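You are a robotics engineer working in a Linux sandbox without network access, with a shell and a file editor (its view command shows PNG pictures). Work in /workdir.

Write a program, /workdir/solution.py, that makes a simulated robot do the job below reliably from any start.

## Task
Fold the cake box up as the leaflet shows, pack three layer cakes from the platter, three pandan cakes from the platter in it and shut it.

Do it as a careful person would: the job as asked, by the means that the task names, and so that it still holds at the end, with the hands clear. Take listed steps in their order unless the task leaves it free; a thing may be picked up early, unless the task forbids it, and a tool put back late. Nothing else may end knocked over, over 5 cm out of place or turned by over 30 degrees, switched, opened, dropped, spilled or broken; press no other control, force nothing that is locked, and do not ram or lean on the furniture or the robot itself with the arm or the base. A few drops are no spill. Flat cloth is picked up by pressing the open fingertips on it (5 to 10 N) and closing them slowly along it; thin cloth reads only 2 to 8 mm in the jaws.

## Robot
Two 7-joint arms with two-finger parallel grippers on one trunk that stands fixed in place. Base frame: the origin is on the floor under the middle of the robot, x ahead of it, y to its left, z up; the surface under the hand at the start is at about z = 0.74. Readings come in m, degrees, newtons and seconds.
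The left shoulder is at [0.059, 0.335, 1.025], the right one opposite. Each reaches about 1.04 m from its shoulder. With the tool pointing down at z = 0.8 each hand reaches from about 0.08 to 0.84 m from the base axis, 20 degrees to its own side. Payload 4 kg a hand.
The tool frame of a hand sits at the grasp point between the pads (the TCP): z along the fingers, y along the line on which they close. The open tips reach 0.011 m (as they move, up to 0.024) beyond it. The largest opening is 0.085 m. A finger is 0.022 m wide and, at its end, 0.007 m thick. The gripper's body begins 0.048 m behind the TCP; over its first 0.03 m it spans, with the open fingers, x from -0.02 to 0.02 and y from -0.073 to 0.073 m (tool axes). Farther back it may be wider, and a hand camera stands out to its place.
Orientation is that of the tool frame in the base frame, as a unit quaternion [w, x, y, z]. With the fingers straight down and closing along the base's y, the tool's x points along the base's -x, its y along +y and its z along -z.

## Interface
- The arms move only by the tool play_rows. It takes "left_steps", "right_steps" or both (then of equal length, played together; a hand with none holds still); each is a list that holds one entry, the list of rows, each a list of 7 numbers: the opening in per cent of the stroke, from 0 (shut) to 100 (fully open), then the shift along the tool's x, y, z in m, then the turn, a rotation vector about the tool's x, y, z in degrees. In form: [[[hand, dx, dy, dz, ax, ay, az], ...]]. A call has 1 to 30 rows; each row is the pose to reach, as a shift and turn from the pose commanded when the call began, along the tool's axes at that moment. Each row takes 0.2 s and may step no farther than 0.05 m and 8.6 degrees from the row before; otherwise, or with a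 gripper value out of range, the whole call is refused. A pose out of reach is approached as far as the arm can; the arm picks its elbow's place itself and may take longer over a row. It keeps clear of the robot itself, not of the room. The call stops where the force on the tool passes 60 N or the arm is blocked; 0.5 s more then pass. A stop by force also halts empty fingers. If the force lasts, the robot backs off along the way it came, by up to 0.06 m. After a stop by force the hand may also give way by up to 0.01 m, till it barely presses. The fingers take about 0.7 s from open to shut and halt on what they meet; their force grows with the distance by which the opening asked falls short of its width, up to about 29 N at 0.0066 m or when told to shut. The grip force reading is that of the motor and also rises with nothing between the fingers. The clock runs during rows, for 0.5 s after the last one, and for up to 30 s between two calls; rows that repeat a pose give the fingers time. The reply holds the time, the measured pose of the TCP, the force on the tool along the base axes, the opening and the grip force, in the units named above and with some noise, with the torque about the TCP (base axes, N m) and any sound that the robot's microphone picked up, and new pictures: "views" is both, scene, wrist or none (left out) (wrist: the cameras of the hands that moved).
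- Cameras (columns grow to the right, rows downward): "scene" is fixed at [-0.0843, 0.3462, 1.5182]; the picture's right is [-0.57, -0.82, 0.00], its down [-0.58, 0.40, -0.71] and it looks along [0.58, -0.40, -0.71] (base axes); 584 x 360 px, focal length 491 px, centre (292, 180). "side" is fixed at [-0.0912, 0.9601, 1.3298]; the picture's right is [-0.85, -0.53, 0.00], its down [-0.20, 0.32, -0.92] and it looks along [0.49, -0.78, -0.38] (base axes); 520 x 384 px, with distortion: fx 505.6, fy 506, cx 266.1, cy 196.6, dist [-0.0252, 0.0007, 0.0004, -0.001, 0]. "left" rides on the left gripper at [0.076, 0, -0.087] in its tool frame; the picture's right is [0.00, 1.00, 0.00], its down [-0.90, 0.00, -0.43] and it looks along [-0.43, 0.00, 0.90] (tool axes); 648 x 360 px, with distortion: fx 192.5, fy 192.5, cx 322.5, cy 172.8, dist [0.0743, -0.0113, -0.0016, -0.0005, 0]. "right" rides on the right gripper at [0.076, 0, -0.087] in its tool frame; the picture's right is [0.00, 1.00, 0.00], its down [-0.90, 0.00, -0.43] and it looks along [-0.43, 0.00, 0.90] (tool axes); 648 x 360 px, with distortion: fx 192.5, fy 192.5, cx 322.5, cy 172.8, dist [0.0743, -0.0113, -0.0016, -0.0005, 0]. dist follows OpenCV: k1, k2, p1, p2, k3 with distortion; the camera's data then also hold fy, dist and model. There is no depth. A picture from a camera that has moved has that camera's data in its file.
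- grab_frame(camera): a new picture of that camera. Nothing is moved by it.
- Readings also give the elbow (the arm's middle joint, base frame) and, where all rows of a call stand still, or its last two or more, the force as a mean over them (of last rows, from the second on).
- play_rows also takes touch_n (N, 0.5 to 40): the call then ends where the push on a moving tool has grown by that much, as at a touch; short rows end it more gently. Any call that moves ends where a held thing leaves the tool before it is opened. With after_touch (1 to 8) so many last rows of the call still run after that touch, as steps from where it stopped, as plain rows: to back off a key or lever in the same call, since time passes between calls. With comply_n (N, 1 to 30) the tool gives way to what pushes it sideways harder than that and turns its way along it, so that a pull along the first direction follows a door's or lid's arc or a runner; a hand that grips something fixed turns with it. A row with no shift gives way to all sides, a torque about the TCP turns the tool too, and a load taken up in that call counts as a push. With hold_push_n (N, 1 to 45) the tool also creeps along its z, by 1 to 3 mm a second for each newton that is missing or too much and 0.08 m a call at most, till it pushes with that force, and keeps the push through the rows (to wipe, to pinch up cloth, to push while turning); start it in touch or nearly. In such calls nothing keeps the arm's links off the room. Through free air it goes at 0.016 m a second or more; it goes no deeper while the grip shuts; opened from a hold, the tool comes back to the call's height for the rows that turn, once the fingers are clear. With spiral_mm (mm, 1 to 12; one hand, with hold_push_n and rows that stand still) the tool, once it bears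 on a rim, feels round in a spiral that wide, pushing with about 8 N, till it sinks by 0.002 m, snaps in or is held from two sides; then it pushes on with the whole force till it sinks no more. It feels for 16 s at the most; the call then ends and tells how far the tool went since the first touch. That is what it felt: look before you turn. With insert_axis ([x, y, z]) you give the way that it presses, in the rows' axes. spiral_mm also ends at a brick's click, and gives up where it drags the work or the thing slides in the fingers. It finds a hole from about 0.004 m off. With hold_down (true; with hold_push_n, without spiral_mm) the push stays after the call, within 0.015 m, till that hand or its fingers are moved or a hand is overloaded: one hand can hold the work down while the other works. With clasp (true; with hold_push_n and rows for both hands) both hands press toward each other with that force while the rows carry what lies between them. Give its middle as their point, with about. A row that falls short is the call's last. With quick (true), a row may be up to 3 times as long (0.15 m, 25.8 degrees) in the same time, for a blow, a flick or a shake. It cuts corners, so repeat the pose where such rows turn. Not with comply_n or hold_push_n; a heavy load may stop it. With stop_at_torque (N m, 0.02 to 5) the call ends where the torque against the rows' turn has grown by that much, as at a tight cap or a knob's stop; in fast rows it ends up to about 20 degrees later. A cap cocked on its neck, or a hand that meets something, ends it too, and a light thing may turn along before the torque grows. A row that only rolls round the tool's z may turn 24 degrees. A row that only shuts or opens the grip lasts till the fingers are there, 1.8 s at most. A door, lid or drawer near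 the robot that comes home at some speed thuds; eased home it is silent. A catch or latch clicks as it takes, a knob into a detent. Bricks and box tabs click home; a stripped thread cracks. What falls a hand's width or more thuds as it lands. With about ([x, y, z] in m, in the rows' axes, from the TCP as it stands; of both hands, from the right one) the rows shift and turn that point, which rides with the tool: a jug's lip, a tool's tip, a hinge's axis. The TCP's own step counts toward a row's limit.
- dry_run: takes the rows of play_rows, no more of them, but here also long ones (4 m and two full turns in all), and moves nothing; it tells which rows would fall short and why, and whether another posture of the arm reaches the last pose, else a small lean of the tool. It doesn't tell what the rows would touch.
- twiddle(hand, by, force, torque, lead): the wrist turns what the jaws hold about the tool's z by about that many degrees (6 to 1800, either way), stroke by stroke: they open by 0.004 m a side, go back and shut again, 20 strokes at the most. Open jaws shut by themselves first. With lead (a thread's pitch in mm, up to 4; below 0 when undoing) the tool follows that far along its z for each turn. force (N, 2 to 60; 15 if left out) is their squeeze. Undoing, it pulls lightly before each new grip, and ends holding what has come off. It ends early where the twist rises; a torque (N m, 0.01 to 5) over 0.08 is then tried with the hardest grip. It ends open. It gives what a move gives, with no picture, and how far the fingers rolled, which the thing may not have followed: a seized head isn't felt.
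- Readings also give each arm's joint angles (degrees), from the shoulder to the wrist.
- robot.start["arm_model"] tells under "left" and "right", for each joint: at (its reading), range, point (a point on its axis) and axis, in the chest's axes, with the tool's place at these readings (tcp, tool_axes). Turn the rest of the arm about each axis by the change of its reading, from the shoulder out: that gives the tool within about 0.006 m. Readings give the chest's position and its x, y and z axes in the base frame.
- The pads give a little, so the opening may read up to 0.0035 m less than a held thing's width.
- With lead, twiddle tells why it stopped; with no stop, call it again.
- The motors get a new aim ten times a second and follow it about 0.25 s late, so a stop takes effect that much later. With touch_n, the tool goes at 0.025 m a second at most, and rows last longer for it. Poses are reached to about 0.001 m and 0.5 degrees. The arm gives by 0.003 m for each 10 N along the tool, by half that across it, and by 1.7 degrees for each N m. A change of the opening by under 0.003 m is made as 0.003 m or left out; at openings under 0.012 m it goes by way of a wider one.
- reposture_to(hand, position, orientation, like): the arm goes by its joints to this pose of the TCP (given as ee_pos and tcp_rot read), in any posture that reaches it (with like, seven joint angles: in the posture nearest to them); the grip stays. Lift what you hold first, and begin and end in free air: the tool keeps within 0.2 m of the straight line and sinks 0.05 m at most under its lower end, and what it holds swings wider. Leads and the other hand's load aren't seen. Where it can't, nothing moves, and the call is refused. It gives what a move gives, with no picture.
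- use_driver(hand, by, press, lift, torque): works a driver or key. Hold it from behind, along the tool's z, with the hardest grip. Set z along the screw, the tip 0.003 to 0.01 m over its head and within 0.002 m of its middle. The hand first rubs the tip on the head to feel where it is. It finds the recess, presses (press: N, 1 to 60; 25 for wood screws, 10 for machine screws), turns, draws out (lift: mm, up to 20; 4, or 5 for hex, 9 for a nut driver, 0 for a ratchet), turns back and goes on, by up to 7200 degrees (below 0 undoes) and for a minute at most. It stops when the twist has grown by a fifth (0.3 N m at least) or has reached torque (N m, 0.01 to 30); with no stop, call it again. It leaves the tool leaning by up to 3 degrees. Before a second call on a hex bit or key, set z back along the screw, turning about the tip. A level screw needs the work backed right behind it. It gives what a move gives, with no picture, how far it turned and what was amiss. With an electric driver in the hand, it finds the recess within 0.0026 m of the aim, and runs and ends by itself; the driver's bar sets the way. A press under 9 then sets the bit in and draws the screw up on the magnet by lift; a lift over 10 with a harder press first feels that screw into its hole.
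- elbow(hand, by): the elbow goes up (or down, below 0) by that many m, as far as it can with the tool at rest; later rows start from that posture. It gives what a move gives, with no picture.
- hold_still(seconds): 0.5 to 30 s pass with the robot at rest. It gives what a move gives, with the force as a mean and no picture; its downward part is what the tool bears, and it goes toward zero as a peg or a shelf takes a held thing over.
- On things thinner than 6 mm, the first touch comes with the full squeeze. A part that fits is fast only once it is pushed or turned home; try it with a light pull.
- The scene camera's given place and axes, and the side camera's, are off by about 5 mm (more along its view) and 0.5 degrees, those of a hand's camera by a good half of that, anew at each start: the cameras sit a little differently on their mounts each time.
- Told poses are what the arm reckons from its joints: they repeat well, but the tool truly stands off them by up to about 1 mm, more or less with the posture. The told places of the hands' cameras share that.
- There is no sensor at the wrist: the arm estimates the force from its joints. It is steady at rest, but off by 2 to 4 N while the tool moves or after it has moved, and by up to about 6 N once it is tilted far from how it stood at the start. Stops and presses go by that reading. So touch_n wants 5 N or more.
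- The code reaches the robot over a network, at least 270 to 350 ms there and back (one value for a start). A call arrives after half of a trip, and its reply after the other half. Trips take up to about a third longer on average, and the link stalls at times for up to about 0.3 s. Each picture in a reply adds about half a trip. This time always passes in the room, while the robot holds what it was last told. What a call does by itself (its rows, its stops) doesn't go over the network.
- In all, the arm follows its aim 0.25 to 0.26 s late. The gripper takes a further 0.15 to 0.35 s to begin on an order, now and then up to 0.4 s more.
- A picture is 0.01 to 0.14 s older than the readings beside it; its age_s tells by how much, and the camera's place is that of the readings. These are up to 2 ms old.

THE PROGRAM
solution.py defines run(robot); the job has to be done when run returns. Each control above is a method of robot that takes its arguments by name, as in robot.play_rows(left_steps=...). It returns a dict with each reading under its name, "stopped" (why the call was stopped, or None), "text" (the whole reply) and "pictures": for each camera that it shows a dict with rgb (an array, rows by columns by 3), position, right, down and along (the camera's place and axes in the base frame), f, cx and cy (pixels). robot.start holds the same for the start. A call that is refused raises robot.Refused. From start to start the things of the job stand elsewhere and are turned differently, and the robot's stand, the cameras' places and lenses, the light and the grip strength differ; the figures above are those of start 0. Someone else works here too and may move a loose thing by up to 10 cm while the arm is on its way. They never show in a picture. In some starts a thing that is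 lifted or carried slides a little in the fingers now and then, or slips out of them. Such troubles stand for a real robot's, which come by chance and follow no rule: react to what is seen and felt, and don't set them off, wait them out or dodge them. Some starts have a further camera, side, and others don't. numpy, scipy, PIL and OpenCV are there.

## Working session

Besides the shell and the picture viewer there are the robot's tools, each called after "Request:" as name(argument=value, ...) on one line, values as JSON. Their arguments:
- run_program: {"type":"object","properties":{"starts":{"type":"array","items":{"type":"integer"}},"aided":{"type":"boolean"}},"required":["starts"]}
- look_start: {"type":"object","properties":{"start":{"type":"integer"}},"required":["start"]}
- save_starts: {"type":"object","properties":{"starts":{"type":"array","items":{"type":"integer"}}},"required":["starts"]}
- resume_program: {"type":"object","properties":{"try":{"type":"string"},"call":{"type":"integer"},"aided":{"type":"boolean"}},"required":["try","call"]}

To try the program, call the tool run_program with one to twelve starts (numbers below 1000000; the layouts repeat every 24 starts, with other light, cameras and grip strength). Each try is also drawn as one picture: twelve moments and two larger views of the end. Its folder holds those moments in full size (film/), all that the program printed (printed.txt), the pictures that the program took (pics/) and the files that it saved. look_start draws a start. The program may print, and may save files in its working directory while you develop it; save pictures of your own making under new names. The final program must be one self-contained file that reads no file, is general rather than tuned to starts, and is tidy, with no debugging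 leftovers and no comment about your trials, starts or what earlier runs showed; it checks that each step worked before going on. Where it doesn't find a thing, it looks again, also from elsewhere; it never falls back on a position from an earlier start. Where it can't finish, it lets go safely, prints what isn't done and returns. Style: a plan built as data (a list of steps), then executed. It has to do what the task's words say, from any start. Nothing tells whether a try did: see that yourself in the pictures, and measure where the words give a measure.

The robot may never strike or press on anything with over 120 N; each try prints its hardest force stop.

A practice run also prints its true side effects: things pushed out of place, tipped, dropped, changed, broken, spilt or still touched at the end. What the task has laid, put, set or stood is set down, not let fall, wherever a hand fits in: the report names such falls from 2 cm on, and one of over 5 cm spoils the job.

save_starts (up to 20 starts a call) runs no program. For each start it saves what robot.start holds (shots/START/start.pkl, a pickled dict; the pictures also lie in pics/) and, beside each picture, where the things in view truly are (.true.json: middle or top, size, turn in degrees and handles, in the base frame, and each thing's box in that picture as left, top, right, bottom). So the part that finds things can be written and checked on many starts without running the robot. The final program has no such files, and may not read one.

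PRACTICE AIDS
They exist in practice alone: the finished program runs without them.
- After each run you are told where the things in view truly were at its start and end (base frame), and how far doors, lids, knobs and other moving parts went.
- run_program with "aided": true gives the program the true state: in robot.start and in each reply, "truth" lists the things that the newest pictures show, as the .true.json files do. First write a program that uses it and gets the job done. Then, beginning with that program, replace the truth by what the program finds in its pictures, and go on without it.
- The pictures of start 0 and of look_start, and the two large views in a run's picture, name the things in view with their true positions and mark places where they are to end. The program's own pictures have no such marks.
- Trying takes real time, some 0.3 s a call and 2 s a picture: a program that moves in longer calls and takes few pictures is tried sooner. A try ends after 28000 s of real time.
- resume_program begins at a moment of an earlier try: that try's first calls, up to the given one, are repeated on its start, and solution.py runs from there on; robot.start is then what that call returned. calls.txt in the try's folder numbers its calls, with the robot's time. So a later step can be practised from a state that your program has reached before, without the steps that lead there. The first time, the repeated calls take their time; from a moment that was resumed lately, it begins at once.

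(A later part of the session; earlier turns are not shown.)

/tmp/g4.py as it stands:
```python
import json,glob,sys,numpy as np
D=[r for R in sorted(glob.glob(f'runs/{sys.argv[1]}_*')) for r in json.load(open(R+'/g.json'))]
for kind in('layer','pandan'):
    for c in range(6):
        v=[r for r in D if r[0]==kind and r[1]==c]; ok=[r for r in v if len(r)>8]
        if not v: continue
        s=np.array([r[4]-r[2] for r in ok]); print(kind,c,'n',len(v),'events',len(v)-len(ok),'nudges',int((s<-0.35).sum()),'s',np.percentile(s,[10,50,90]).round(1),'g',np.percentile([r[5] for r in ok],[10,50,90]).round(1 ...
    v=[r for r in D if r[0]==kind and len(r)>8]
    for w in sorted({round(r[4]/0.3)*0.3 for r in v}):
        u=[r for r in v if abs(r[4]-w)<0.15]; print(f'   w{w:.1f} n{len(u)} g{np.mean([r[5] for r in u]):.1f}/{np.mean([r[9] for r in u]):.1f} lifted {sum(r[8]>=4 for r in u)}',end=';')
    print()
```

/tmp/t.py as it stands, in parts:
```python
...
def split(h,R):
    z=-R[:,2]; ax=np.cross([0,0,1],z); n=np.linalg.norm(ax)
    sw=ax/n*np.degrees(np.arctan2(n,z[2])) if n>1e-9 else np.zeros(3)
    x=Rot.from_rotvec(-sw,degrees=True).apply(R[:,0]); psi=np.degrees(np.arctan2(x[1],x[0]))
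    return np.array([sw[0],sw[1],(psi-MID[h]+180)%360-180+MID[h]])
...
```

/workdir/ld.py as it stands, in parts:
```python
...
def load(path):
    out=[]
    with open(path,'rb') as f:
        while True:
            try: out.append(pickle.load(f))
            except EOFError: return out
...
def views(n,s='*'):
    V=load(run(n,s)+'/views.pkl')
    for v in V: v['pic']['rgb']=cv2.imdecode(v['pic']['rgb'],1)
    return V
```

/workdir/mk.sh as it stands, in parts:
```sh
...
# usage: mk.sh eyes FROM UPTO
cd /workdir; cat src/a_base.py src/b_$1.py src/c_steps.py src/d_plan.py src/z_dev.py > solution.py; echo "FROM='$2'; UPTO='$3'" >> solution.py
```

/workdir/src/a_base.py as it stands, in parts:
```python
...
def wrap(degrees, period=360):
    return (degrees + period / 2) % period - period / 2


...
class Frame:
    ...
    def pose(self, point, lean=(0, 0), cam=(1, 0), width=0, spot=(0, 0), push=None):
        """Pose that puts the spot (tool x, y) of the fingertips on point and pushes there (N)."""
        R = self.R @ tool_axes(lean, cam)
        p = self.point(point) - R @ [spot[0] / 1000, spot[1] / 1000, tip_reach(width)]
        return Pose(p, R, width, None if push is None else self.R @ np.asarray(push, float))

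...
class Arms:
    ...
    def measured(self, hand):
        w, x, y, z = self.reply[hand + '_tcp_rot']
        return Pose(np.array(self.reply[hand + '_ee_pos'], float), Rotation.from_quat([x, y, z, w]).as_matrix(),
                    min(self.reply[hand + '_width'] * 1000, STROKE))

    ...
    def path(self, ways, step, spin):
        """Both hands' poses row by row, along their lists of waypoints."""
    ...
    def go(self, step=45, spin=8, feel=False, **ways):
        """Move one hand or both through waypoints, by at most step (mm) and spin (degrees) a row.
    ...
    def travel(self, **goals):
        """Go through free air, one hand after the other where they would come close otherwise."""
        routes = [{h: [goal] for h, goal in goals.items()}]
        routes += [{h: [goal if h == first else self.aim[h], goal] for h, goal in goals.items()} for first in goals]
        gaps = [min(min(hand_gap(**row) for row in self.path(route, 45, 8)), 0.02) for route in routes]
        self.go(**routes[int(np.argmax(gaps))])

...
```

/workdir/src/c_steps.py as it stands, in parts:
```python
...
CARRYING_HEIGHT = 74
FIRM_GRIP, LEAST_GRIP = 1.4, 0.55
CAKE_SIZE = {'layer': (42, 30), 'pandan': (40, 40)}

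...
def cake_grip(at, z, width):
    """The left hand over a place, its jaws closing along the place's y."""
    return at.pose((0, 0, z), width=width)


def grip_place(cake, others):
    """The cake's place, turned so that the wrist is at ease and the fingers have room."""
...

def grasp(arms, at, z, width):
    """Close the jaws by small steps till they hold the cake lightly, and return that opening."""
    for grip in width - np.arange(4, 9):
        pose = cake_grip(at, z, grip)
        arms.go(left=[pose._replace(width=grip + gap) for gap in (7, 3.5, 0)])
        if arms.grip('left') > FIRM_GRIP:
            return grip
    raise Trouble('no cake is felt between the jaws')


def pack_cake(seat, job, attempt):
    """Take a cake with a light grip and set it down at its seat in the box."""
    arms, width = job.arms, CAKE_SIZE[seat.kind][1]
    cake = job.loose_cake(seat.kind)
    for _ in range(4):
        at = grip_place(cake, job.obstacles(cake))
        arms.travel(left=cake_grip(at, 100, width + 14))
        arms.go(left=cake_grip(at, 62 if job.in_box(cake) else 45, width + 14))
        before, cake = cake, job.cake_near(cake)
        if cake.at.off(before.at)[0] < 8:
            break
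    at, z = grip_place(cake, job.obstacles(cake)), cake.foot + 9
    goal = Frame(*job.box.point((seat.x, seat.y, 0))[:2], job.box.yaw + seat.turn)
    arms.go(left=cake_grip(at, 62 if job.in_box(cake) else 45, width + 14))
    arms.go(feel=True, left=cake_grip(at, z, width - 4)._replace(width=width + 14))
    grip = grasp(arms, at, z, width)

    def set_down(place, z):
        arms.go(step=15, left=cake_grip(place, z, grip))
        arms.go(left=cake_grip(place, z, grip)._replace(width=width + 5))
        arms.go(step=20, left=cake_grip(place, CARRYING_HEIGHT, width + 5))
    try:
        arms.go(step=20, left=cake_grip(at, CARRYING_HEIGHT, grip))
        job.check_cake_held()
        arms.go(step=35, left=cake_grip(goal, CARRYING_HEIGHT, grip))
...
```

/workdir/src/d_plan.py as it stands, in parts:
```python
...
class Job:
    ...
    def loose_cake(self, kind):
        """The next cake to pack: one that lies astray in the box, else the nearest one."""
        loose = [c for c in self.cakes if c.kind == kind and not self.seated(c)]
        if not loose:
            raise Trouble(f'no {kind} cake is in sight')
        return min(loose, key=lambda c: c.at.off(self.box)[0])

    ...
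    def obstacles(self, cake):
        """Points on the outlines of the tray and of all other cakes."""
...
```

Request:
run_program(starts=[1,4,21,12,7], aided=true)

```text
start 1: the program ran to its end; ended at 1585 s after 844 calls; force stops 0; side effects: none; picture: runs/064_start1/film.png
truly, at the start (base frame, m): cake box middle [0.479, -0.254, 0.741], turned -178.0 degrees; layer cake middle [0.533, -0.017, 0.755], turned 88.0 degrees; cake box inside top [0.479, -0.256, 0.743], turned -178.0 degrees; layer cake middle [0.603, -0.014, 0.755], turned 97.0 degrees; layer cake middle [0.463, -0.021, 0.755], turned 95.0 degrees; pandan cake middle [0.599, 0.056, 0.755], turned 93.0 degrees; pandan cake middle [0.46, 0.049, 0.755], turned -167.0 degrees; pandan cake middle [0.529, 0.053, 0.755], turned 143.0 degrees; cake box back wall middle [0.483, -0.355, 0.741], turned to -0.0 degrees (shut 90.0, open 0.0); cake box left back ear middle [0.599, -0.35, 0.741], turned to 0.0 degrees (shut 90.0, open 0.0); cake box left side middle [0.595, -0.249, 0.741], turned to 0.0 degrees (shut 90.0, open 0.0); cake box lid middle [0.487, -0.451, 0.741], turned to 0.0 degrees (shut 90.0, open 0.0); cake box left lid wing middle [0.593, -0.45, 0.741], turned to 0.0 degrees (shut 90.0, open 0.0); cake box right back ear middle [0.367, -0.359, 0.741], turned to 0.0 degrees (shut 90.0, open 0.0); cake box front wall middle [0.475, -0.153, 0.741], turned to -0.0 degrees (shut 90.0, open 0.0); cake box left front ear middle [0.591, -0.147, 0.741], turned to -0.0 degrees (shut 90.0, open 0.0)
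truly, at the end (base frame, m): cake box middle [0.479, -0.254, 0.741], turned -178.0 degrees; layer cake middle [0.534, -0.018, 0.755], turned 88.0 degrees; cake box inside top [0.479, -0.256, 0.743], turned -178.0 degrees; layer cake middle [0.603, -0.014, 0.755], turned 97.0 degrees; layer cake middle [0.464, -0.02, 0.755], turned 95.0 degrees; pandan cake middle [0.599, 0.055, 0.755], turned 95.0 degrees; pandan cake middle [0.46, 0.049, 0.755], turned -168.0 degrees; pandan cake middle [0.528, 0.052, 0.755], turned 145.0 degrees; platter middle [0.531, 0.017, 0.746], turned 93.0 degrees; cake box inner wall middle [0.472, -0.097, 0.741], turned to -0.0 degrees (shut 90.0, open 0.0); cake box wall top middle [0.474, -0.125, 0.741], turned to -0.0 degrees (shut 90.0, open 0.0); cake box left front ear middle [0.591, -0.147, 0.741], turned to -0.0 degrees (shut 90.0, open 0.0); cake box front wall middle [0.475, -0.153, 0.741], turned to -0.0 degrees (shut 90.0, open 0.0); cake box lid middle [0.487, -0.451, 0.741], turned to 0.0 degrees (shut 90.0, open 0.0); cake box left lid wing middle [0.593, -0.45, 0.741], turned to 0.0 degrees (shut 90.0, open 0.0); cake box back wall middle [0.483, -0.355, 0.741], turned to -0.0 degrees (shut 90.0, open 0.0)
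truly, parts that move: cake box back wall turns from 90 (shut) to 0 (open) degrees: -0 at the start, -0 to -0 on the way, -0 at the end; cake box left back ear turns from 90 (shut) to 0 (open) degrees: 0 at the start, 0 to 0 on the way, 0 at the end; cake box left side turns from 90 (shut) to 0 (open) degrees: 0 at the start, 0 to 0 on the way, 0 at the end; cake box lid turns from 90 (shut) to 0 (open) degrees: 0 at the start, 0 to 0 on the way, 0 at the end; cake box left lid wing turns from 90 (shut) to 0 (open) degrees: 0 at the start, 0 to 0 on the way, 0 at the end; cake box right back ear turns from 90 (shut) to 0 (open) degrees: 0 at the start, 0 to 0 on the way, 0 at the end; cake box front wall turns from 90 (shut) to 0 (open) degrees: -0 at the start, -0 to -0 on the way, -0 at the end; cake box left front ear turns from 90 (shut) to 0 (open) degrees: -0 at the start, -0 to -0 on the way, -0 at the end

start 4: the program ran to its end; ended at 1414 s after 752 calls; force stops 0; side effects: none; picture: runs/064_start4/film.png
truly, at the start (base frame, m): cake box middle [0.507, -0.235, 0.741], turned 159.0 degrees; layer cake middle [0.403, 0.145, 0.755], turned 117.0 degrees; cake box inside top [0.506, -0.237, 0.743], turned 159.0 degrees; layer cake middle [0.53, 0.204, 0.755], turned 119.0 degrees; layer cake middle [0.466, 0.175, 0.755], turned 110.0 degrees; pandan cake middle [0.501, 0.267, 0.755], turned 115.0 degrees; pandan cake middle [0.437, 0.238, 0.755], turned 165.0 degrees; pandan cake middle [0.373, 0.209, 0.755], turned -145.0 degrees; cake box wall top middle [0.552, -0.114, 0.741], turned to -0.0 degrees (shut 90.0, open 0.0); cake box inner wall middle [0.562, -0.089, 0.741], turned to -0.0 degrees (shut 90.0, open 0.0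); cake box front wall middle [0.543, -0.14, 0.741], turned to -0.0 degrees (shut 90.0, open 0.0); cake box right front ear middle [0.434, -0.099, 0.741], turned to -0.0 degrees (shut 90.0, open 0.0); cake box left front ear middle [0.652, -0.18, 0.741], turned to -0.0 degrees (shut 90.0, open 0.0); cake box right side middle [0.398, -0.194, 0.741], turned to 0.0 degrees (shut 90.0, open 0.0); platter middle [0.452, 0.205, 0.746], turned 115.0 degrees; cake box left side middle [0.616, -0.276, 0.741], turned to 0.0 degrees (shut 90.0, open 0.0)
truly, at the end (base frame, m): cake box middle [0.507, -0.235, 0.741], turned 159.0 degrees; layer cake middle [0.405, 0.143, 0.755], turned 117.0 degrees; cake box inside top [0.506, -0.237, 0.743], turned 159.0 degrees; layer cake middle [0.531, 0.204, 0.755], turned 119.0 degrees; layer cake middle [0.468, 0.173, 0.755], turned 110.0 degrees; pandan cake middle [0.503, 0.268, 0.755], turned 111.0 degrees; pandan cake middle [0.438, 0.237, 0.755], turned 167.0 degrees; pandan cake middle [0.374, 0.208, 0.755], turned -151.0 degrees; platter middle [0.452, 0.205, 0.746], turned 115.0 degrees; cake box lid middle [0.438, -0.42, 0.741], turned to 0.0 degrees (shut 90.0, open 0.0); cake box left lid wing middle [0.536, -0.46, 0.741], turned to 0.0 degrees (shut 90.0, open 0.0); cake box back wall middle [0.472, -0.33, 0.741], turned to -0.0 degrees (shut 90.0, open 0.0); cake box lid flap middle [0.406, -0.506, 0.741], turned to 0.0 degrees (shut 90.0, open 0.0); cake box left back ear middle [0.58, -0.37, 0.741], turned to 0.0 degrees (shut 90.0, open 0.0); cake box right lid wing middle [0.338, -0.386, 0.741], turned to 0.0 degrees (shut 90.0, open 0.0); cake box right back ear middle [0.363, -0.289, 0.741], turned to 0.0 degrees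 (shut 90.0, open 0.0)
truly, parts that move: cake box wall top turns from 90 (shut) to 0 (open) degrees: -0 at the start, -0 to -0 on the way, -0 at the end; cake box inner wall turns from 90 (shut) to 0 (open) degrees: -0 at the start, -0 to -0 on the way, -0 at the end; cake box front wall turns from 90 (shut) to 0 (open) degrees: -0 at the start, -0 to -0 on the way, -0 at the end; cake box right front ear turns from 90 (shut) to 0 (open) degrees: -0 at the start, -0 to -0 on the way, -0 at the end; cake box left front ear turns from 90 (shut) to 0 (open) degrees: -0 at the start, -0 to -0 on the way, -0 at the end; cake box right side turns from 90 (shut) to 0 (open) degrees: 0 at the start, 0 to 0 on the way, 0 at the end; cake box left side turns from 90 (shut) to 0 (open) degrees: 0 at the start, 0 to 0 on the way, 0 at the end; cake box right back ear turns from 90 (shut) to 0 (open) degrees: 0 at the start, 0 to 0 on the way, 0 at the end

start 21: the program ran to its end; ended at 1148 s after 611 calls; force stops 0; side effects: none; picture: runs/064_start21/film.png
truly, at the start (base frame, m): cake box middle [0.519, -0.319, 0.741], turned 168.0 degrees; layer cake middle [0.54, -0.07, 0.755], turned 115.0 degrees; cake box inside top [0.519, -0.321, 0.743], turned 168.0 degrees; layer cake middle [0.604, -0.042, 0.755], turned 108.0 degrees; layer cake middle [0.669, -0.014, 0.755], turned 117.0 degrees; pandan cake middle [0.577, 0.022, 0.755], turned 163.0 degrees; pandan cake middle [0.512, -0.005, 0.755], turned -147.0 degrees; pandan cake middle [0.641, 0.05, 0.755], turned 113.0 degrees; platter middle [0.591, -0.011, 0.746], turned 113.0 degrees; cake box front wall middle [0.541, -0.22, 0.741], turned to -0.0 degrees (shut 90.0, open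 0.0); cake box left side middle [0.633, -0.344, 0.741], turned to 0.0 degrees (shut 90.0, open 0.0); cake box wall top middle [0.547, -0.193, 0.741], turned to -0.0 degrees (shut 90.0, open 0.0); cake box left front ear middle [0.655, -0.244, 0.741], turned to -0.0 degrees (shut 90.0, open 0.0); cake box back wall middle [0.498, -0.418, 0.741], turned to -0.0 degrees (shut 90.0, open 0.0); cake box inner wall middle [0.553, -0.166, 0.741], turned to -0.0 degrees (shut 90.0, open 0.0); cake box right side middle [0.406, -0.294, 0.741], turned to 0.0 degrees (shut 90.0, open 0.0)
truly, at the end (base frame, m): cake box middle [0.519, -0.319, 0.741], turned 168.0 degrees; layer cake middle [0.538, -0.067, 0.755], turned 115.0 degrees; cake box inside top [0.519, -0.321, 0.743], turned 168.0 degrees; layer cake middle [0.603, -0.043, 0.755], turned 108.0 degrees; layer cake middle [0.669, -0.016, 0.755], turned 117.0 degrees; pandan cake middle [0.577, 0.022, 0.755], turned 163.0 degrees; pandan cake middle [0.512, -0.005, 0.755], turned -147.0 degrees; pandan cake middle [0.641, 0.05, 0.755], turned 114.0 degrees; platter middle [0.591, -0.011, 0.746], turned 113.0 degrees; cake box lid middle [0.477, -0.512, 0.741], turned to 0.0 degrees (shut 90.0, open 0.0); cake box inner wall middle [0.553, -0.166, 0.741], turned to -0.0 degrees (shut 90.0, open 0.0); cake box left lid wing middle [0.58, -0.538, 0.741], turned to 0.0 degrees (shut 90.0, open 0.0); cake box back wall middle [0.498, -0.418, 0.741], turned to -0.0 degrees (shut 90.0, open 0.0); cake box lid flap middle [0.457, -0.601, 0.741], turned to 0.0 degrees (shut 90.0, open 0.0); green napkin middle [0.738, 0.291, 0.755], its own corners [[0.709, 0.27, 0.741], [0.683, 0.3, 0.77], [0.676, 0.351, 0.743], [0.834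, 0.217, 0.741]], 29% lying open; cake box wall top middle [0.547, -0.193, 0.741], turned to -0.0 degrees (shut 90.0, open 0.0)
truly, parts that move: cake box front wall turns from 90 (shut) to 0 (open) degrees: -0 at the start, -0 to -0 on the way, -0 at the end; cake box left side turns from 90 (shut) to 0 (open) degrees: 0 at the start, 0 to 0 on the way, 0 at the end; cake box wall top turns from 90 (shut) to 0 (open) degrees: -0 at the start, -0 to -0 on the way, -0 at the end; cake box left front ear turns from 90 (shut) to 0 (open) degrees: -0 at the start, -0 to -0 on the way, -0 at the end; cake box back wall turns from 90 (shut) to 0 (open) degrees: -0 at the start, -0 to -0 on the way, -0 at the end; cake box inner wall turns from 90 (shut) to 0 (open) degrees: -0 at the start, -0 to -0 on the way, -0 at the end; cake box right side turns from 90 (shut) to 0 (open) degrees: 0 at the start, 0 to 0 on the way, 0 at the end; cake box right front ear turns from 90 (shut) to 0 (open) degrees: -0 at the start, -0 to -0 on the way, -0 at the end

start 12: the program ran to its end; ended at 1716 s after 915 calls; force stops 0; side effects: none; picture: runs/064_start12/film.png
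truly, at the start (base frame, m): cake box middle [0.488, -0.237, 0.741], turned 161.0 degrees; layer cake middle [0.642, -0.003, 0.755], turned -175.0 degrees; cake box inside top [0.487, -0.238, 0.743], turned 161.0 degrees; layer cake middle [0.636, 0.137, 0.755], turned -173.0 degrees; layer cake middle [0.639, 0.067, 0.755], turned 178.0 degrees; pandan cake middle [0.566, 0.133, 0.755], turned -177.0 degrees; pandan cake middle [0.569, 0.063, 0.755], turned -127.0 degrees; pandan cake middle [0.572, -0.007, 0.755], turned -77.0 degrees; cake box front wall middle [0.521, -0.141, 0.741], turned to -0.0 degrees (shut 90.0, open 0.0); cake box wall top middle [0.53, -0.114, 0.741], turned to -0.0 degrees (shut 90.0, open 0.0); cake box left side middle [0.598, -0.274, 0.741], turned to 0.0 degrees (shut 90.0, open 0.0); cake box inner wall middle [0.538, -0.089, 0.741], turned to -0.0 degrees (shut 90.0, open 0.0); cake box right side middle [0.378, -0.199, 0.741], turned to 0.0 degrees (shut 90.0, open 0.0); cake box left front ear middle [0.631, -0.177, 0.741], turned to -0.0 degrees (shut 90.0, open 0.0); cake box right front ear middle [0.411, -0.102, 0.741], turned to -0.0 degrees (shut 90.0, open 0.0); cake box back wall middle [0.455, -0.332, 0.741], turned to -0.0 degrees (shut 90.0, open 0.0)
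truly, at the end (base frame, m): cake box middle [0.488, -0.237, 0.741], turned 161.0 degrees; layer cake middle [0.643, -0.004, 0.755], turned -175.0 degrees; cake box inside top [0.487, -0.238, 0.743], turned 161.0 degrees; layer cake middle [0.635, 0.135, 0.755], turned -173.0 degrees; layer cake middle [0.64, 0.066, 0.755], turned 178.0 degrees; pandan cake middle [0.565, 0.132, 0.755], turned -177.0 degrees; pandan cake middle [0.568, 0.062, 0.755], turned -125.0 degrees; pandan cake middle [0.571, -0.006, 0.755], turned -71.0 degrees; platter middle [0.605, 0.065, 0.746], turned -177.0 degrees; cake box inner wall middle [0.538, -0.089, 0.741], turned to -0.0 degrees (shut 90.0, open 0.0); cake box wall top middle [0.53, -0.114, 0.741], turned to -0.0 degrees (shut 90.0, open 0.0); cake box front wall middle [0.521, -0.141, 0.741], turned to -0.0 degrees (shut 90.0, open 0.0); cake box left front ear middle [0.631, -0.177, 0.741], turned to -0.0 degrees (shut 90.0, open 0.0); cake box right front ear middle [0.411, -0.102, 0.741], turned to -0.0 degrees (shut 90.0, open 0.0); cake box lid middle [0.424, -0.423, 0.741], turned to -0.0 degrees (shut 90.0, open 0.0); cake box left lid wing middle [0.523, -0.46, 0.741], turned to 0.0 degrees (shut 90.0, open 0.0)
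truly, parts that move: cake box front wall turns from 90 (shut) to 0 (open) degrees: -0 at the start, -0 to -0 on the way, -0 at the end; cake box wall top turns from 90 (shut) to 0 (open) degrees: -0 at the start, -0 to -0 on the way, -0 at the end; cake box left side turns from 90 (shut) to 0 (open) degrees: 0 at the start, 0 to 0 on the way, 0 at the end; cake box inner wall turns from 90 (shut) to 0 (open) degrees: -0 at the start, -0 to -0 on the way, -0 at the end; cake box right side turns from 90 (shut) to 0 (open) degrees: 0 at the start, 0 to 0 on the way, 0 at the end; cake box left front ear turns from 90 (shut) to 0 (open) degrees: -0 at the start, -0 to -0 on the way, -0 at the end; cake box right front ear turns from 90 (shut) to 0 (open) degrees: -0 at the start, -0 to -0 on the way, -0 at the end; cake box back wall turns from 90 (shut) to 0 (open) degrees: -0 at the start, -0 to -0 on the way, -0 at the end

start 7: the program ran to its end; ended at 1499 s after 781 calls; force stops 0; side effects: none; picture: runs/064_start7/film.png
truly, at the start (base frame, m): cake box middle [0.569, -0.185, 0.741], turned -163.0 degrees; layer cake middle [0.614, 0.108, 0.755], turned 111.0 degrees; cake box inside top [0.57, -0.187, 0.743], turned -163.0 degrees; layer cake middle [0.48, 0.068, 0.755], turned 109.0 degrees; layer cake middle [0.547, 0.088, 0.755], turned 102.0 degrees; pandan cake middle [0.594, 0.175, 0.755], turned 107.0 degrees; pandan cake middle [0.527, 0.155, 0.755], turned 157.0 degrees; pandan cake middle [0.46, 0.135, 0.755], turned -153.0 degrees; cake box right front ear middle [0.428, -0.121, 0.741], turned to -0.0 degrees (shut 90.0, open 0.0); cake box right side middle [0.458, -0.219, 0.741], turned to 0.0 degrees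 (shut 90.0, open 0.0); cake box front wall middle [0.54, -0.088, 0.741], turned to -0.0 degrees (shut 90.0, open 0.0); cake box wall top middle [0.532, -0.062, 0.741], turned to -0.0 degrees (shut 90.0, open 0.0); cake box inner wall middle [0.524, -0.035, 0.741], turned to 0.0 degrees (shut 90.0, open 0.0); platter middle [0.537, 0.121, 0.746], turned 107.0 degrees; cake box right back ear middle [0.487, -0.315, 0.741], turned to 0.0 degrees (shut 90.0, open 0.0); cake box back wall middle [0.598, -0.282, 0.741], turned to -0.0 degrees (shut 90.0, open 0.0)
truly, at the end (base frame, m): cake box middle [0.569, -0.185, 0.741], turned -163.0 degrees; layer cake middle [0.487, 0.086, 0.755], turned 107.0 degrees; cake box inside top [0.57, -0.187, 0.743], turned -163.0 degrees; layer cake middle [0.614, 0.106, 0.755], turned 111.0 degrees; layer cake middle [0.547, 0.086, 0.755], turned 102.0 degrees; pandan cake middle [0.593, 0.176, 0.755], turned 103.0 degrees; pandan cake middle [0.525, 0.152, 0.755], turned 159.0 degrees; pandan cake middle [0.459, 0.134, 0.755], turned -159.0 degrees; platter middle [0.537, 0.121, 0.746], turned 107.0 degrees; cake box inner wall middle [0.524, -0.035, 0.741], turned to 0.0 degrees (shut 90.0, open 0.0); cake box wall top middle [0.532, -0.062, 0.741], turned to -0.0 degrees (shut 90.0, open 0.0); cake box lid middle [0.626, -0.374, 0.741], turned to 0.0 degrees (shut 90.0, open 0.0); cake box front wall middle [0.54, -0.088, 0.741], turned to -0.0 degrees (shut 90.0, open 0.0); cake box left lid wing middle [0.728, -0.347, 0.741], turned to 0.0 degrees (shut 90.0, open 0.0); cake box back wall middle [0.598, -0.282, 0.741], turned to -0.0 degrees (shut 90.0, open 0.0); cake box lid flap middle [0.652, -0.462, 0.741], turned to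 0.0 degrees (shut 90.0, open 0.0)
truly, parts that move: cake box right front ear turns from 90 (shut) to 0 (open) degrees: -0 at the start, -0 to -0 on the way, -0 at the end; cake box right side turns from 90 (shut) to 0 (open) degrees: 0 at the start, 0 to 0 on the way, 0 at the end; cake box front wall turns from 90 (shut) to 0 (open) degrees: -0 at the start, -0 to -0 on the way, -0 at the end; cake box wall top turns from 90 (shut) to 0 (open) degrees: -0 at the start, -0 to -0 on the way, -0 at the end; cake box inner wall turns from 90 (shut) to 0 (open) degrees: 0 at the start, 0 to 0 on the way, 0 at the end; cake box right back ear turns from 90 (shut) to 0 (open) degrees: 0 at the start, 0 to 0 on the way, 0 at the end; cake box back wall turns from 90 (shut) to 0 (open) degrees: -0 at the start, -0 to -0 on the way, -0 at the end; cake box lid turns from 90 (shut) to 0 (open) degrees: 0 at the start, 0 to 0 on the way, 0 at the end
```

```bash
cd /workdir; python3 /tmp/g4.py 064
```

```text
layer 0 n 37 events 1 nudges 1 s [-0.2  0.2  0.5] g [0.8 1.4 2.2] not lifted 0
layer 1 n 39 events 1 nudges 1 s [-0.2  0.1  0.6] g [0.8 1.2 1.8] not lifted 1
layer 2 n 38 events 2 nudges 0 s [-0.1  0.1  0.4] g [0.6 1.  1.5] not lifted 0
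layer 3 n 37 events 0 nudges 3 s [-0.1  0.3  0.5] g [1.  1.5 2.4] not lifted 0
layer 4 n 37 events 0 nudges 2 s [-0.2  0.2  0.4] g [0.7 1.1 1.6] not lifted 0
layer 5 n 37 events 0 nudges 0 s [0.  0.2 0.4] g [0.5 0.9 1.2] not lifted 0
   w26.7 n1 g4.1/3.5 lifted 1;   w27.0 n3 g1.9/2.4 lifted 3;   w27.3 n5 g3.3/2.9 lifted 5;   w27.6 n4 g2.3/2.4 lifted 4;   w27.9 n3 g1.9/1.7 lifted 3;   w28.2 n32 g1.4/1.5 lifted 32;   w28.5 n48 g1.4/1.3 lifted 48;   w28.8 n57 g1.1/1.1 lifted 57;   w29.1 n16 g0.9/0.9 lifted 16;   w29.4 n31 g0.9/0.9 lifted 31;   w29.7 n19 g1.0/0.9 lifted 19;   w30.0 n1 g0.8/0.0 lifted 1;   w30.6 n1 g2.4/0.3 lifted 0;
pandan 0 n 31 events 1 nudges 0 s [-0.   0.4  0.6] g [1.  1.4 1.9] not lifted 0
pandan 1 n 33 events 1 nudges 2 s [-0.1  0.2  0.5] g [0.5 1.1 1.5] not lifted 0
pandan 2 n 34 events 2 nudges 0 s [0.  0.2 0.5] g [0.6 0.9 1.2] not lifted 0
pandan 3 n 33 events 2 nudges 0 s [0.  0.5 0.8] g [0.8 1.4 1.9] not lifted 0
pandan 4 n 31 events 0 nudges 0 s [0.  0.2 0.4] g [0.2 0.8 1.3] not lifted 0
pandan 5 n 31 events 1 nudges 0 s [-0.1  0.   0.6] g [0.4 0.8 1. ] not lifted 1
   w36.9 n6 g2.2/2.2 lifted 6;   w37.2 n5 g1.4/1.0 lifted 5;   w37.5 n9 g1.6/1.2 lifted 9;   w37.8 n24 g1.4/1.2 lifted 24;   w38.1 n37 g1.1/0.9 lifted 37;   w38.4 n45 g0.9/0.8 lifted 45;   w38.7 n11 g0.7/0.5 lifted 11;   w39.0 n47 g0.7/0.6 lifted 46;   w39.3 n1 g0.5/0.5 lifted 1;   w39.6 n1 g0.5/0.4 lifted 1;
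```

```bash
cd /workdir; python3 - <<'E'
import json,glob
for R in sorted(glob.glob('runs/064_*')):
    D=json.load(open(R+'/g.json'))
    for i,r in enumerate(D):
        if len(r)<=8 or r[4]-r[2]<-0.35 or r[8]<4: print(R[9:],i,r)
E
```

```text
start1 74 ['pandan', 3, 37.55, 37.1, 38.0, 0.1, 2.2, 1]
start12 3 ['layer', 4, 28.25, 28.1, 27.3, 3.8, 1.2, 0, 6, 3.0]
start12 12 ['layer', 1, 29.05, 28.7, 28.7, 1.3, 1.4, 0, 6, 0.9]
start12 78 ['pandan', 1, 37.7, 37.7, 36.8, 1.9, 1.7, 0, 5, 2.0]
start12 79 ['pandan', 2, 37.0, 37.1, 37.7, 0.9, 2.3, 1]
start21 26 ['layer', 3, 27.55, 27.6, 27.1, 2.4, 1.4, 0, 6, 2.2]
start21 32 ['layer', 3, 27.55, 27.6, 27.1, 1.1, 1.7, 0, 6, 2.3]
start21 48 ['layer', 1, 28.3, 28.3, 28.8, 0.0, 2.4, 1]
start21 58 ['pandan', 5, 38.35, 38.4, 38.4, 0.2, 2.1, 1]
start21 60 ['pandan', 1, 37.5, 37.5, 38.0, 0.0, 2.4, 1]
start21 62 ['pandan', 3, 37.45, 37.5, 38.0, 0.0, 2.2, 1]
start4 2 ['layer', 3, 27.85, 27.9, 27.3, 3.6, 1.6, 0, 6, 3.4]
start4 17 ['layer', 0, 27.65, 27.3, 26.7, 4.1, 1.4, 0, 6, 3.5]
start4 19 ['layer', 2, 27.8, 27.9, 27.6, 0.0, 2.3, 1]
start4 21 ['layer', 4, 28.05, 27.9, 27.3, 3.1, 1.2, 0, 6, 2.9]
start4 42 ['pandan', 1, 37.25, 37.2, 36.9, 2.5, 1.7, 0, 4, 2.1]
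start4 53 ['pandan', 0, 36.3, 36.3, 35.7, 9.4, 1.2, 0]
start4 61 ['pandan', 2, 37.4, 37.5, 33.6, 20.3, 1.5, 0]
start7 18 ['layer', 1, 29.05, 28.7, 30.7, 2.4, 1.5, 0, -99, 0.3]
start7 19 ['layer', 2, 28.35, 28.1, 30.4, 2.7, 1.4, 0]
start7 29 ['layer', 0, 27.5, 27.5, 27.3, 8.8, 1.4, 0]
start7 40 ['pandan', 5, 39.05, 38.9, 39.1, 0.0, 1.4, 0, 0, 0.1]
```

```bash
cd /workdir; cp -r src src_064; python3 - <<'E'
import re
s=open('src/c_steps.py').read()
a=s.index('def grasp('); b=s.index('def pack_cake(')
s=s[:a]+'''def light_opening(arms, pose, nominal):
    """An opening near nominal that the jaws reach in full, found by trying it in free air.

    The jaws halt on a coarse grid, and they squeeze hard if they halt short of the opening asked.
    """
    opening = nominal
    for _ in range(8):
        arms.go(left=[pose, pose._replace(width=opening)])
        halt = arms.measured('left').width
        if halt < opening - 0.1:
            break
        opening = nominal + wrap(halt + 0.3 - nominal, JAW_GRID)
    arms.go(left=pose)
    return opening


'''+s[b:]
s=s.replace('''    cake = job.loose_cake(seat.kind)
    for _ in range(4):
        at = grip_place(cake, job.obstacles(cake))
        arms.travel(left=cake_grip(at, 100, width + 14))
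''','''    cake = job.loose_cake(seat.kind)
    above = cake_grip(grip_place(cake, job.obstacles(cake)), 100, width + 14)
    arms.travel(left=above)
    grip = light_opening(arms, above, LIGHT_GRIP[seat.kind])
    for _ in range(4):
        at = grip_place(cake, job.obstacles(cake))
        arms.travel(left=cake_grip(at, 100, width + 14))
''')
s=s.replace('''    arms.go(feel=True, left=cake_grip(at, z, width - 4)._replace(width=width + 14))
    grip = grasp(arms, at, z, width)
''','''    arms.go(feel=True, left=cake_grip(at, z, grip)._replace(width=width + 14))
    arms.go(left=cake_grip(at, z, grip))
''')
s=s.replace("FIRM_GRIP, LEAST_GRIP = 1.4, 0.55\n","LIGHT_GRIP, JAW_GRID = {'layer': 28.6, 'pandan': 37.9}, 1.15\n")
open('src/c_steps.py','w').write(s)
E
cat ld.py rect.py /tmp/vw.py; python3 - <<'E'
import sys; sys.path.insert(0,'/workdir')
from ld import *
V=views(57,2)
for i,v in enumerate(V):
    if v['cam']=='left' or v['who']!='grab': print(i,v['cam'][0],v['who'],v['step'][:22],end=' | ')
print({k:(v if k!='rgb' else 0) for k,v in V[4]['pic'].items()})
E
```

```text
import pickle,glob,cv2
def load(path):
    out=[]
    with open(path,'rb') as f:
        while True:
            try: out.append(pickle.load(f))
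            except EOFError: return out
def run(n,s='*'): return sorted(glob.glob(f'/workdir/runs/{n:03d}_start{s}'))[0]
def views(n,s='*'):
    V=load(run(n,s)+'/views.pkl')
    for v in V: v['pic']['rgb']=cv2.imdecode(v['pic']['rgb'],1)
    return V
import pickle,cv2,numpy as np,sys
def unit(v): v=np.asarray(v,float); return v/np.linalg.norm(v)
def proj(p,X):
    d=X-p['position']; x=d@p['right'];y=d@p['down'];z=d@p['along']
    x=x/z;y=y/z
    if 'dist' in p:
        k1,k2,p1,p2,k3=p['dist']; r2=x*x+y*y; k=1+k1*r2+k2*r2*r2+k3*r2**3
        x,y=x*k+2*p1*x*y+p2*(r2+2*x*x),y*k+p1*(r2+2*y*y)+2*p2*x*y
    return np.stack([p['f']*x+p['cx'],p.get('fy',p['f'])*y+p['cy']],-1)
import sys; sys.path.insert(0,'/workdir')
from ld import *
import numpy as np
V=views(56,int(sys.argv[1])); I=list(map(int,sys.argv[2:]))
ims=[cv2.cvtColor(V[i]['pic']['rgb'],cv2.COLOR_RGB2BGR) for i in I]
cv2.imwrite('/tmp/m.png',np.vstack([np.hstack(ims[k:k+2]) for k in range(0,len(ims),2)]))
0 l grab  | 2 l grab  | 4 l grab  | 6 l glance lay the blank ready | 7 r glance lay the blank ready | 8 l grab lay the blank ready | 10 l glance lay the blank ready | 11 r glance lay the blank ready | 12 l grab lay the blank ready | 14 l glance raise the right side | 15 r glance raise the right side | 16 l grab raise the right side | 18 l glance fold the right side | 19 r glance fold the right side | 20 l grab fold the right side | 22 r glance raise the left side | 23 l glance raise the left side | 24 l grab raise the left side | 26 r glance fold the left side | 27 l glance fold the left side | 28 l grab fold the left side | 30 r glance fold the right back ea | 31 l glance fold the right back ea | 32 l grab fold the right back ea | 34 r glance fold the left back ear | 35 l glance fold the left back ear | 36 l grab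 fold the left back ear | 38 l glance fold the right front e | 39 r glance fold the right front e | 40 l grab fold the right front e | 42 l glance fold the left front ea | 43 r glance fold the left front ea | 44 l grab fold the left front ea | 46 l glance raise the inner wall | 47 r glance raise the inner wall | 48 l grab raise the inner wall | 50 l glance roll the wall top | 51 r glance roll the wall top | 52 l grab roll the wall top | 54 l glance raise the front wall | 55 r glance raise the front wall | 56 l grab raise the front wall | 58 l glance lock the front wall | 59 r glance lock the front wall | 60 l grab lock the front wall | 62 l glance move the tray | 63 l grab move the tray | 65 r glance raise the right wing | 66 l glance raise the right wing | 67 l grab raise the right wing | 69 r glance fold the right wing | 70 l glance fold the right wing | 71 l grab fold the right wing | 73 l glance move the tray | 74 l grab move the tray | 76 r glance raise the left wing | 77 l glance raise the left wing | 78 l grab raise the left wing | 80 r glance fold the left wing | 81 l glance fold the left wing | 82 l grab fold the left wing | 84 r glance raise the flap | 85 l glance raise the flap | 86 l grab raise the flap | 88 r glance fold the flap | 89 l glance fold the flap | 90 l grab fold the flap | 92 l glance lift the lid | 93 r glance lift the lid | 94 l grab lift the lid | 96 l cakes pack layer cake 1 | 97 l glance pack layer cake 1 | 98 l grab pack layer cake 1 | 100 l cakes pack layer cake 2 | 101 l glance pack layer cake 2 | 102 l grab pack layer cake 2 | 104 l cakes pack layer cake 3 | 105 l glance pack layer cake 3 | 106 l grab pack layer cake 3 | 108 l cakes pack pandan cake 1 | 109 l glance pack pandan cake 1 | 110 l grab pack pandan cake 1 | 112 l cakes pack pandan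 cake 2 | 113 l glance pack pandan cake 2 | 114 l grab pack pandan cake 2 | 116 l cakes pack pandan cake 3 | 117 l glance pack pandan cake 3 | 118 l grab pack pandan cake 3 | 120 l glance swing the lid over and | 121 r glance swing the lid over and | 122 l grab swing the lid over and | {'position': array([ 0.4151, -0.0144,  1.0865]), 'right': array([ 0.1544,  0.988 , -0.0071]), 'down': array([ 0.8907, -0.1361,  0.4338]), 'along': array([ 0.4276, -0.0732, -0.901 ]), 'f': 192.5, 'cx': 322.5, 'cy': 172.8, 'fy': 192.5, 'dist': array([ 0.0743, -0.0113, -0.0016, -0.0005,  0.    ]), 'model': 'radial', 'age_s': 0.024, 'rgb': 0}
```

```bash
cd /workdir; cat > /tmp/cr.py <<'E'
import sys; sys.path.insert(0,'/workdir')
from ld import *
import numpy as np
ims=[]; C={}
for a in sys.argv[1:]:
    r,s,i=map(int,a.split(','))
    if (r,s) not in C: C={(r,s):views(r,s)}
    v=C[r,s][i]; im=cv2.cvtColor(v['pic']['rgb'],cv2.COLOR_RGB2BGR)
    x0=0 if v['cam']=='left' else 70
    ims.append(cv2.resize(im[30:230,x0:x0+360],None,fx=2.2,fy=2.2,interpolation=cv2.INTER_CUBIC))
cv2.imwrite('/tmp/m.png',np.vstack([np.hstack(ims[k:k+2]) for k in range(0,len(ims),2)]))
E
python3 /tmp/cr.py 57,2,16 57,2,17 57,2,36 57,2,37 56,5,52 56,5,53
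```

```text
(no output)
```

View /tmp/m.png

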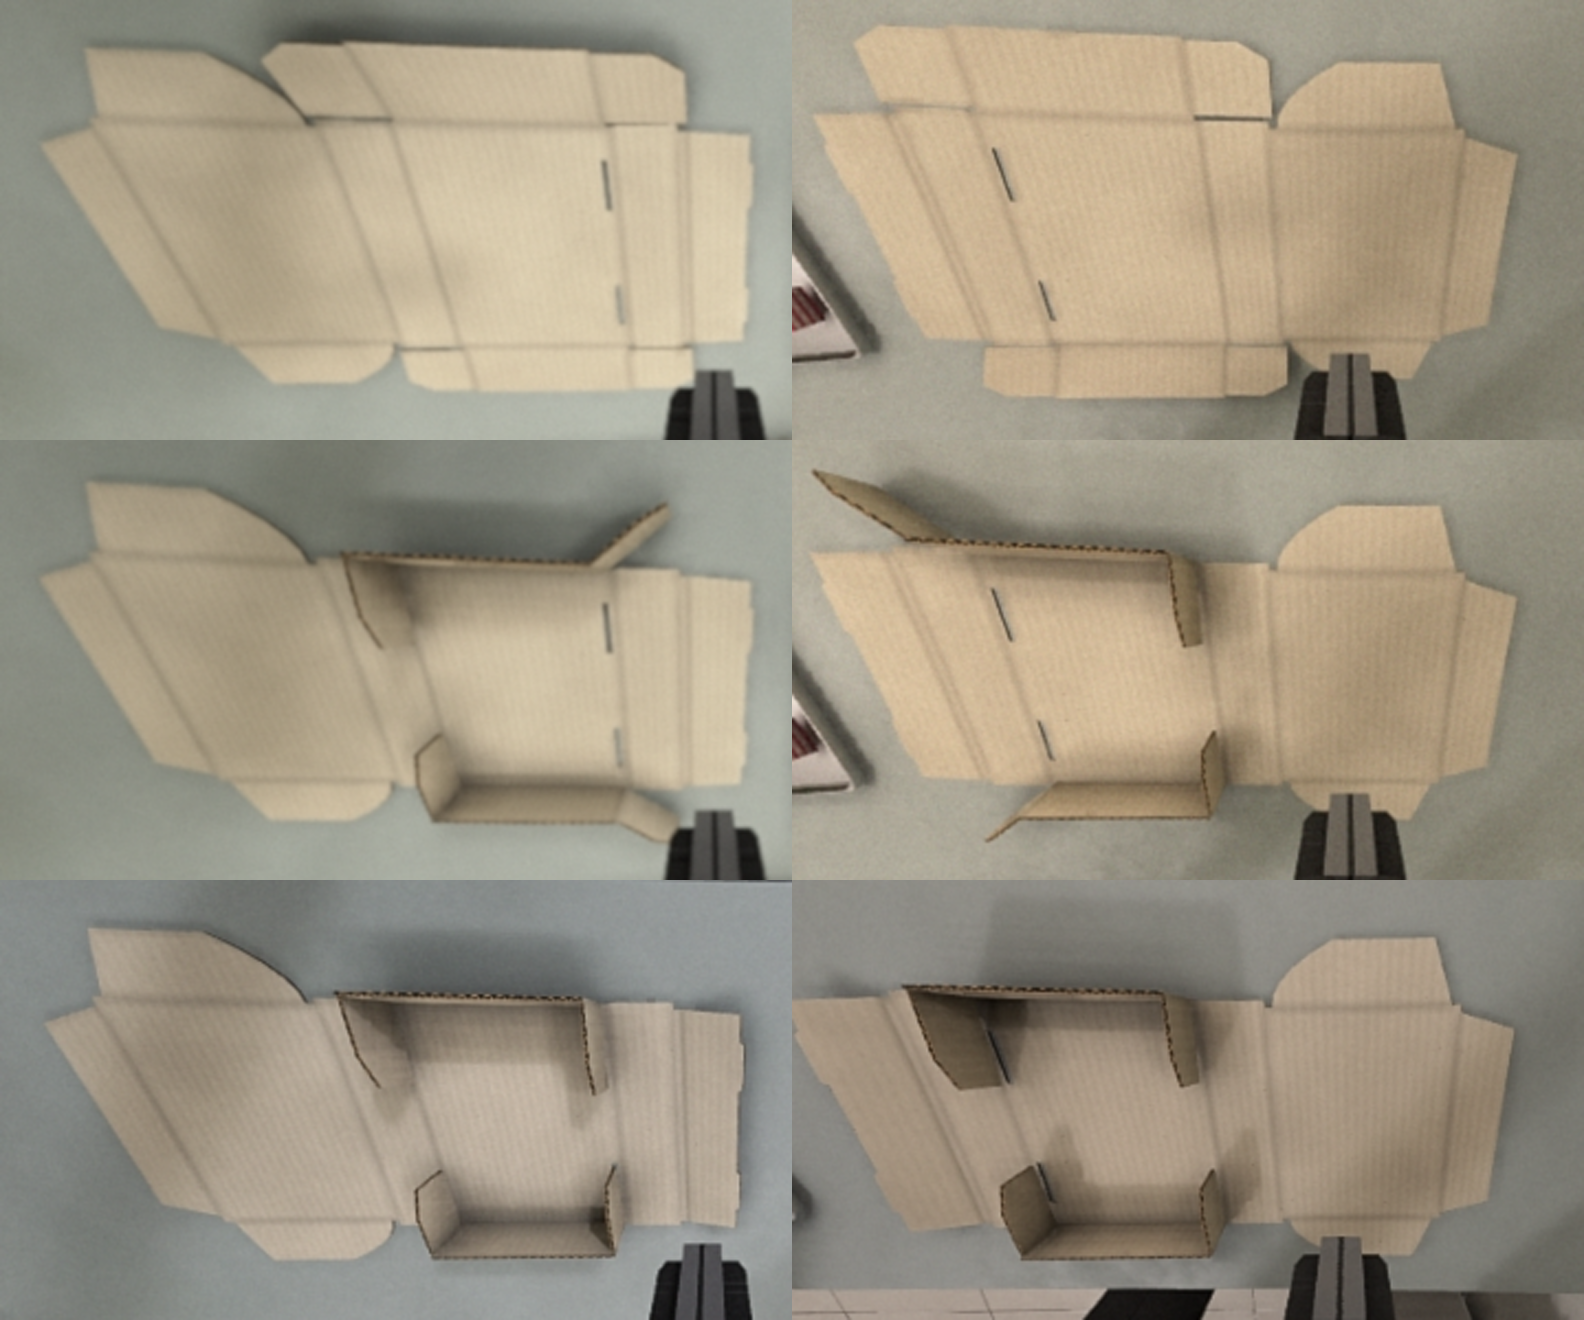

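```bash
cd /workdir; cat > /tmp/ck.py <<'E'
import sys; sys.path.insert(0,'/workdir')
from ld import *
import numpy as np
ims=[]
for r,s in((57,2),(56,5),(57,13),(57,12),(57,19),(56,17)):
    V=views(r,s); H=[i for i,v in enumerate(V) if v['who']=='cakes']
    for i in (H[0],H[2],H[2]+1,H[-2],H[-1]+1):
        im=cv2.cvtColor(V[i]['pic']['rgb'],cv2.COLOR_RGB2BGR); ims.append(im[60:290,170:470])
cv2.imwrite('/tmp/m.png',np.vstack([np.hstack(ims[k:k+5]) for k in range(0,len(ims),5)]))
E
python3 /tmp/ck.py
```

```text
(no output)
```

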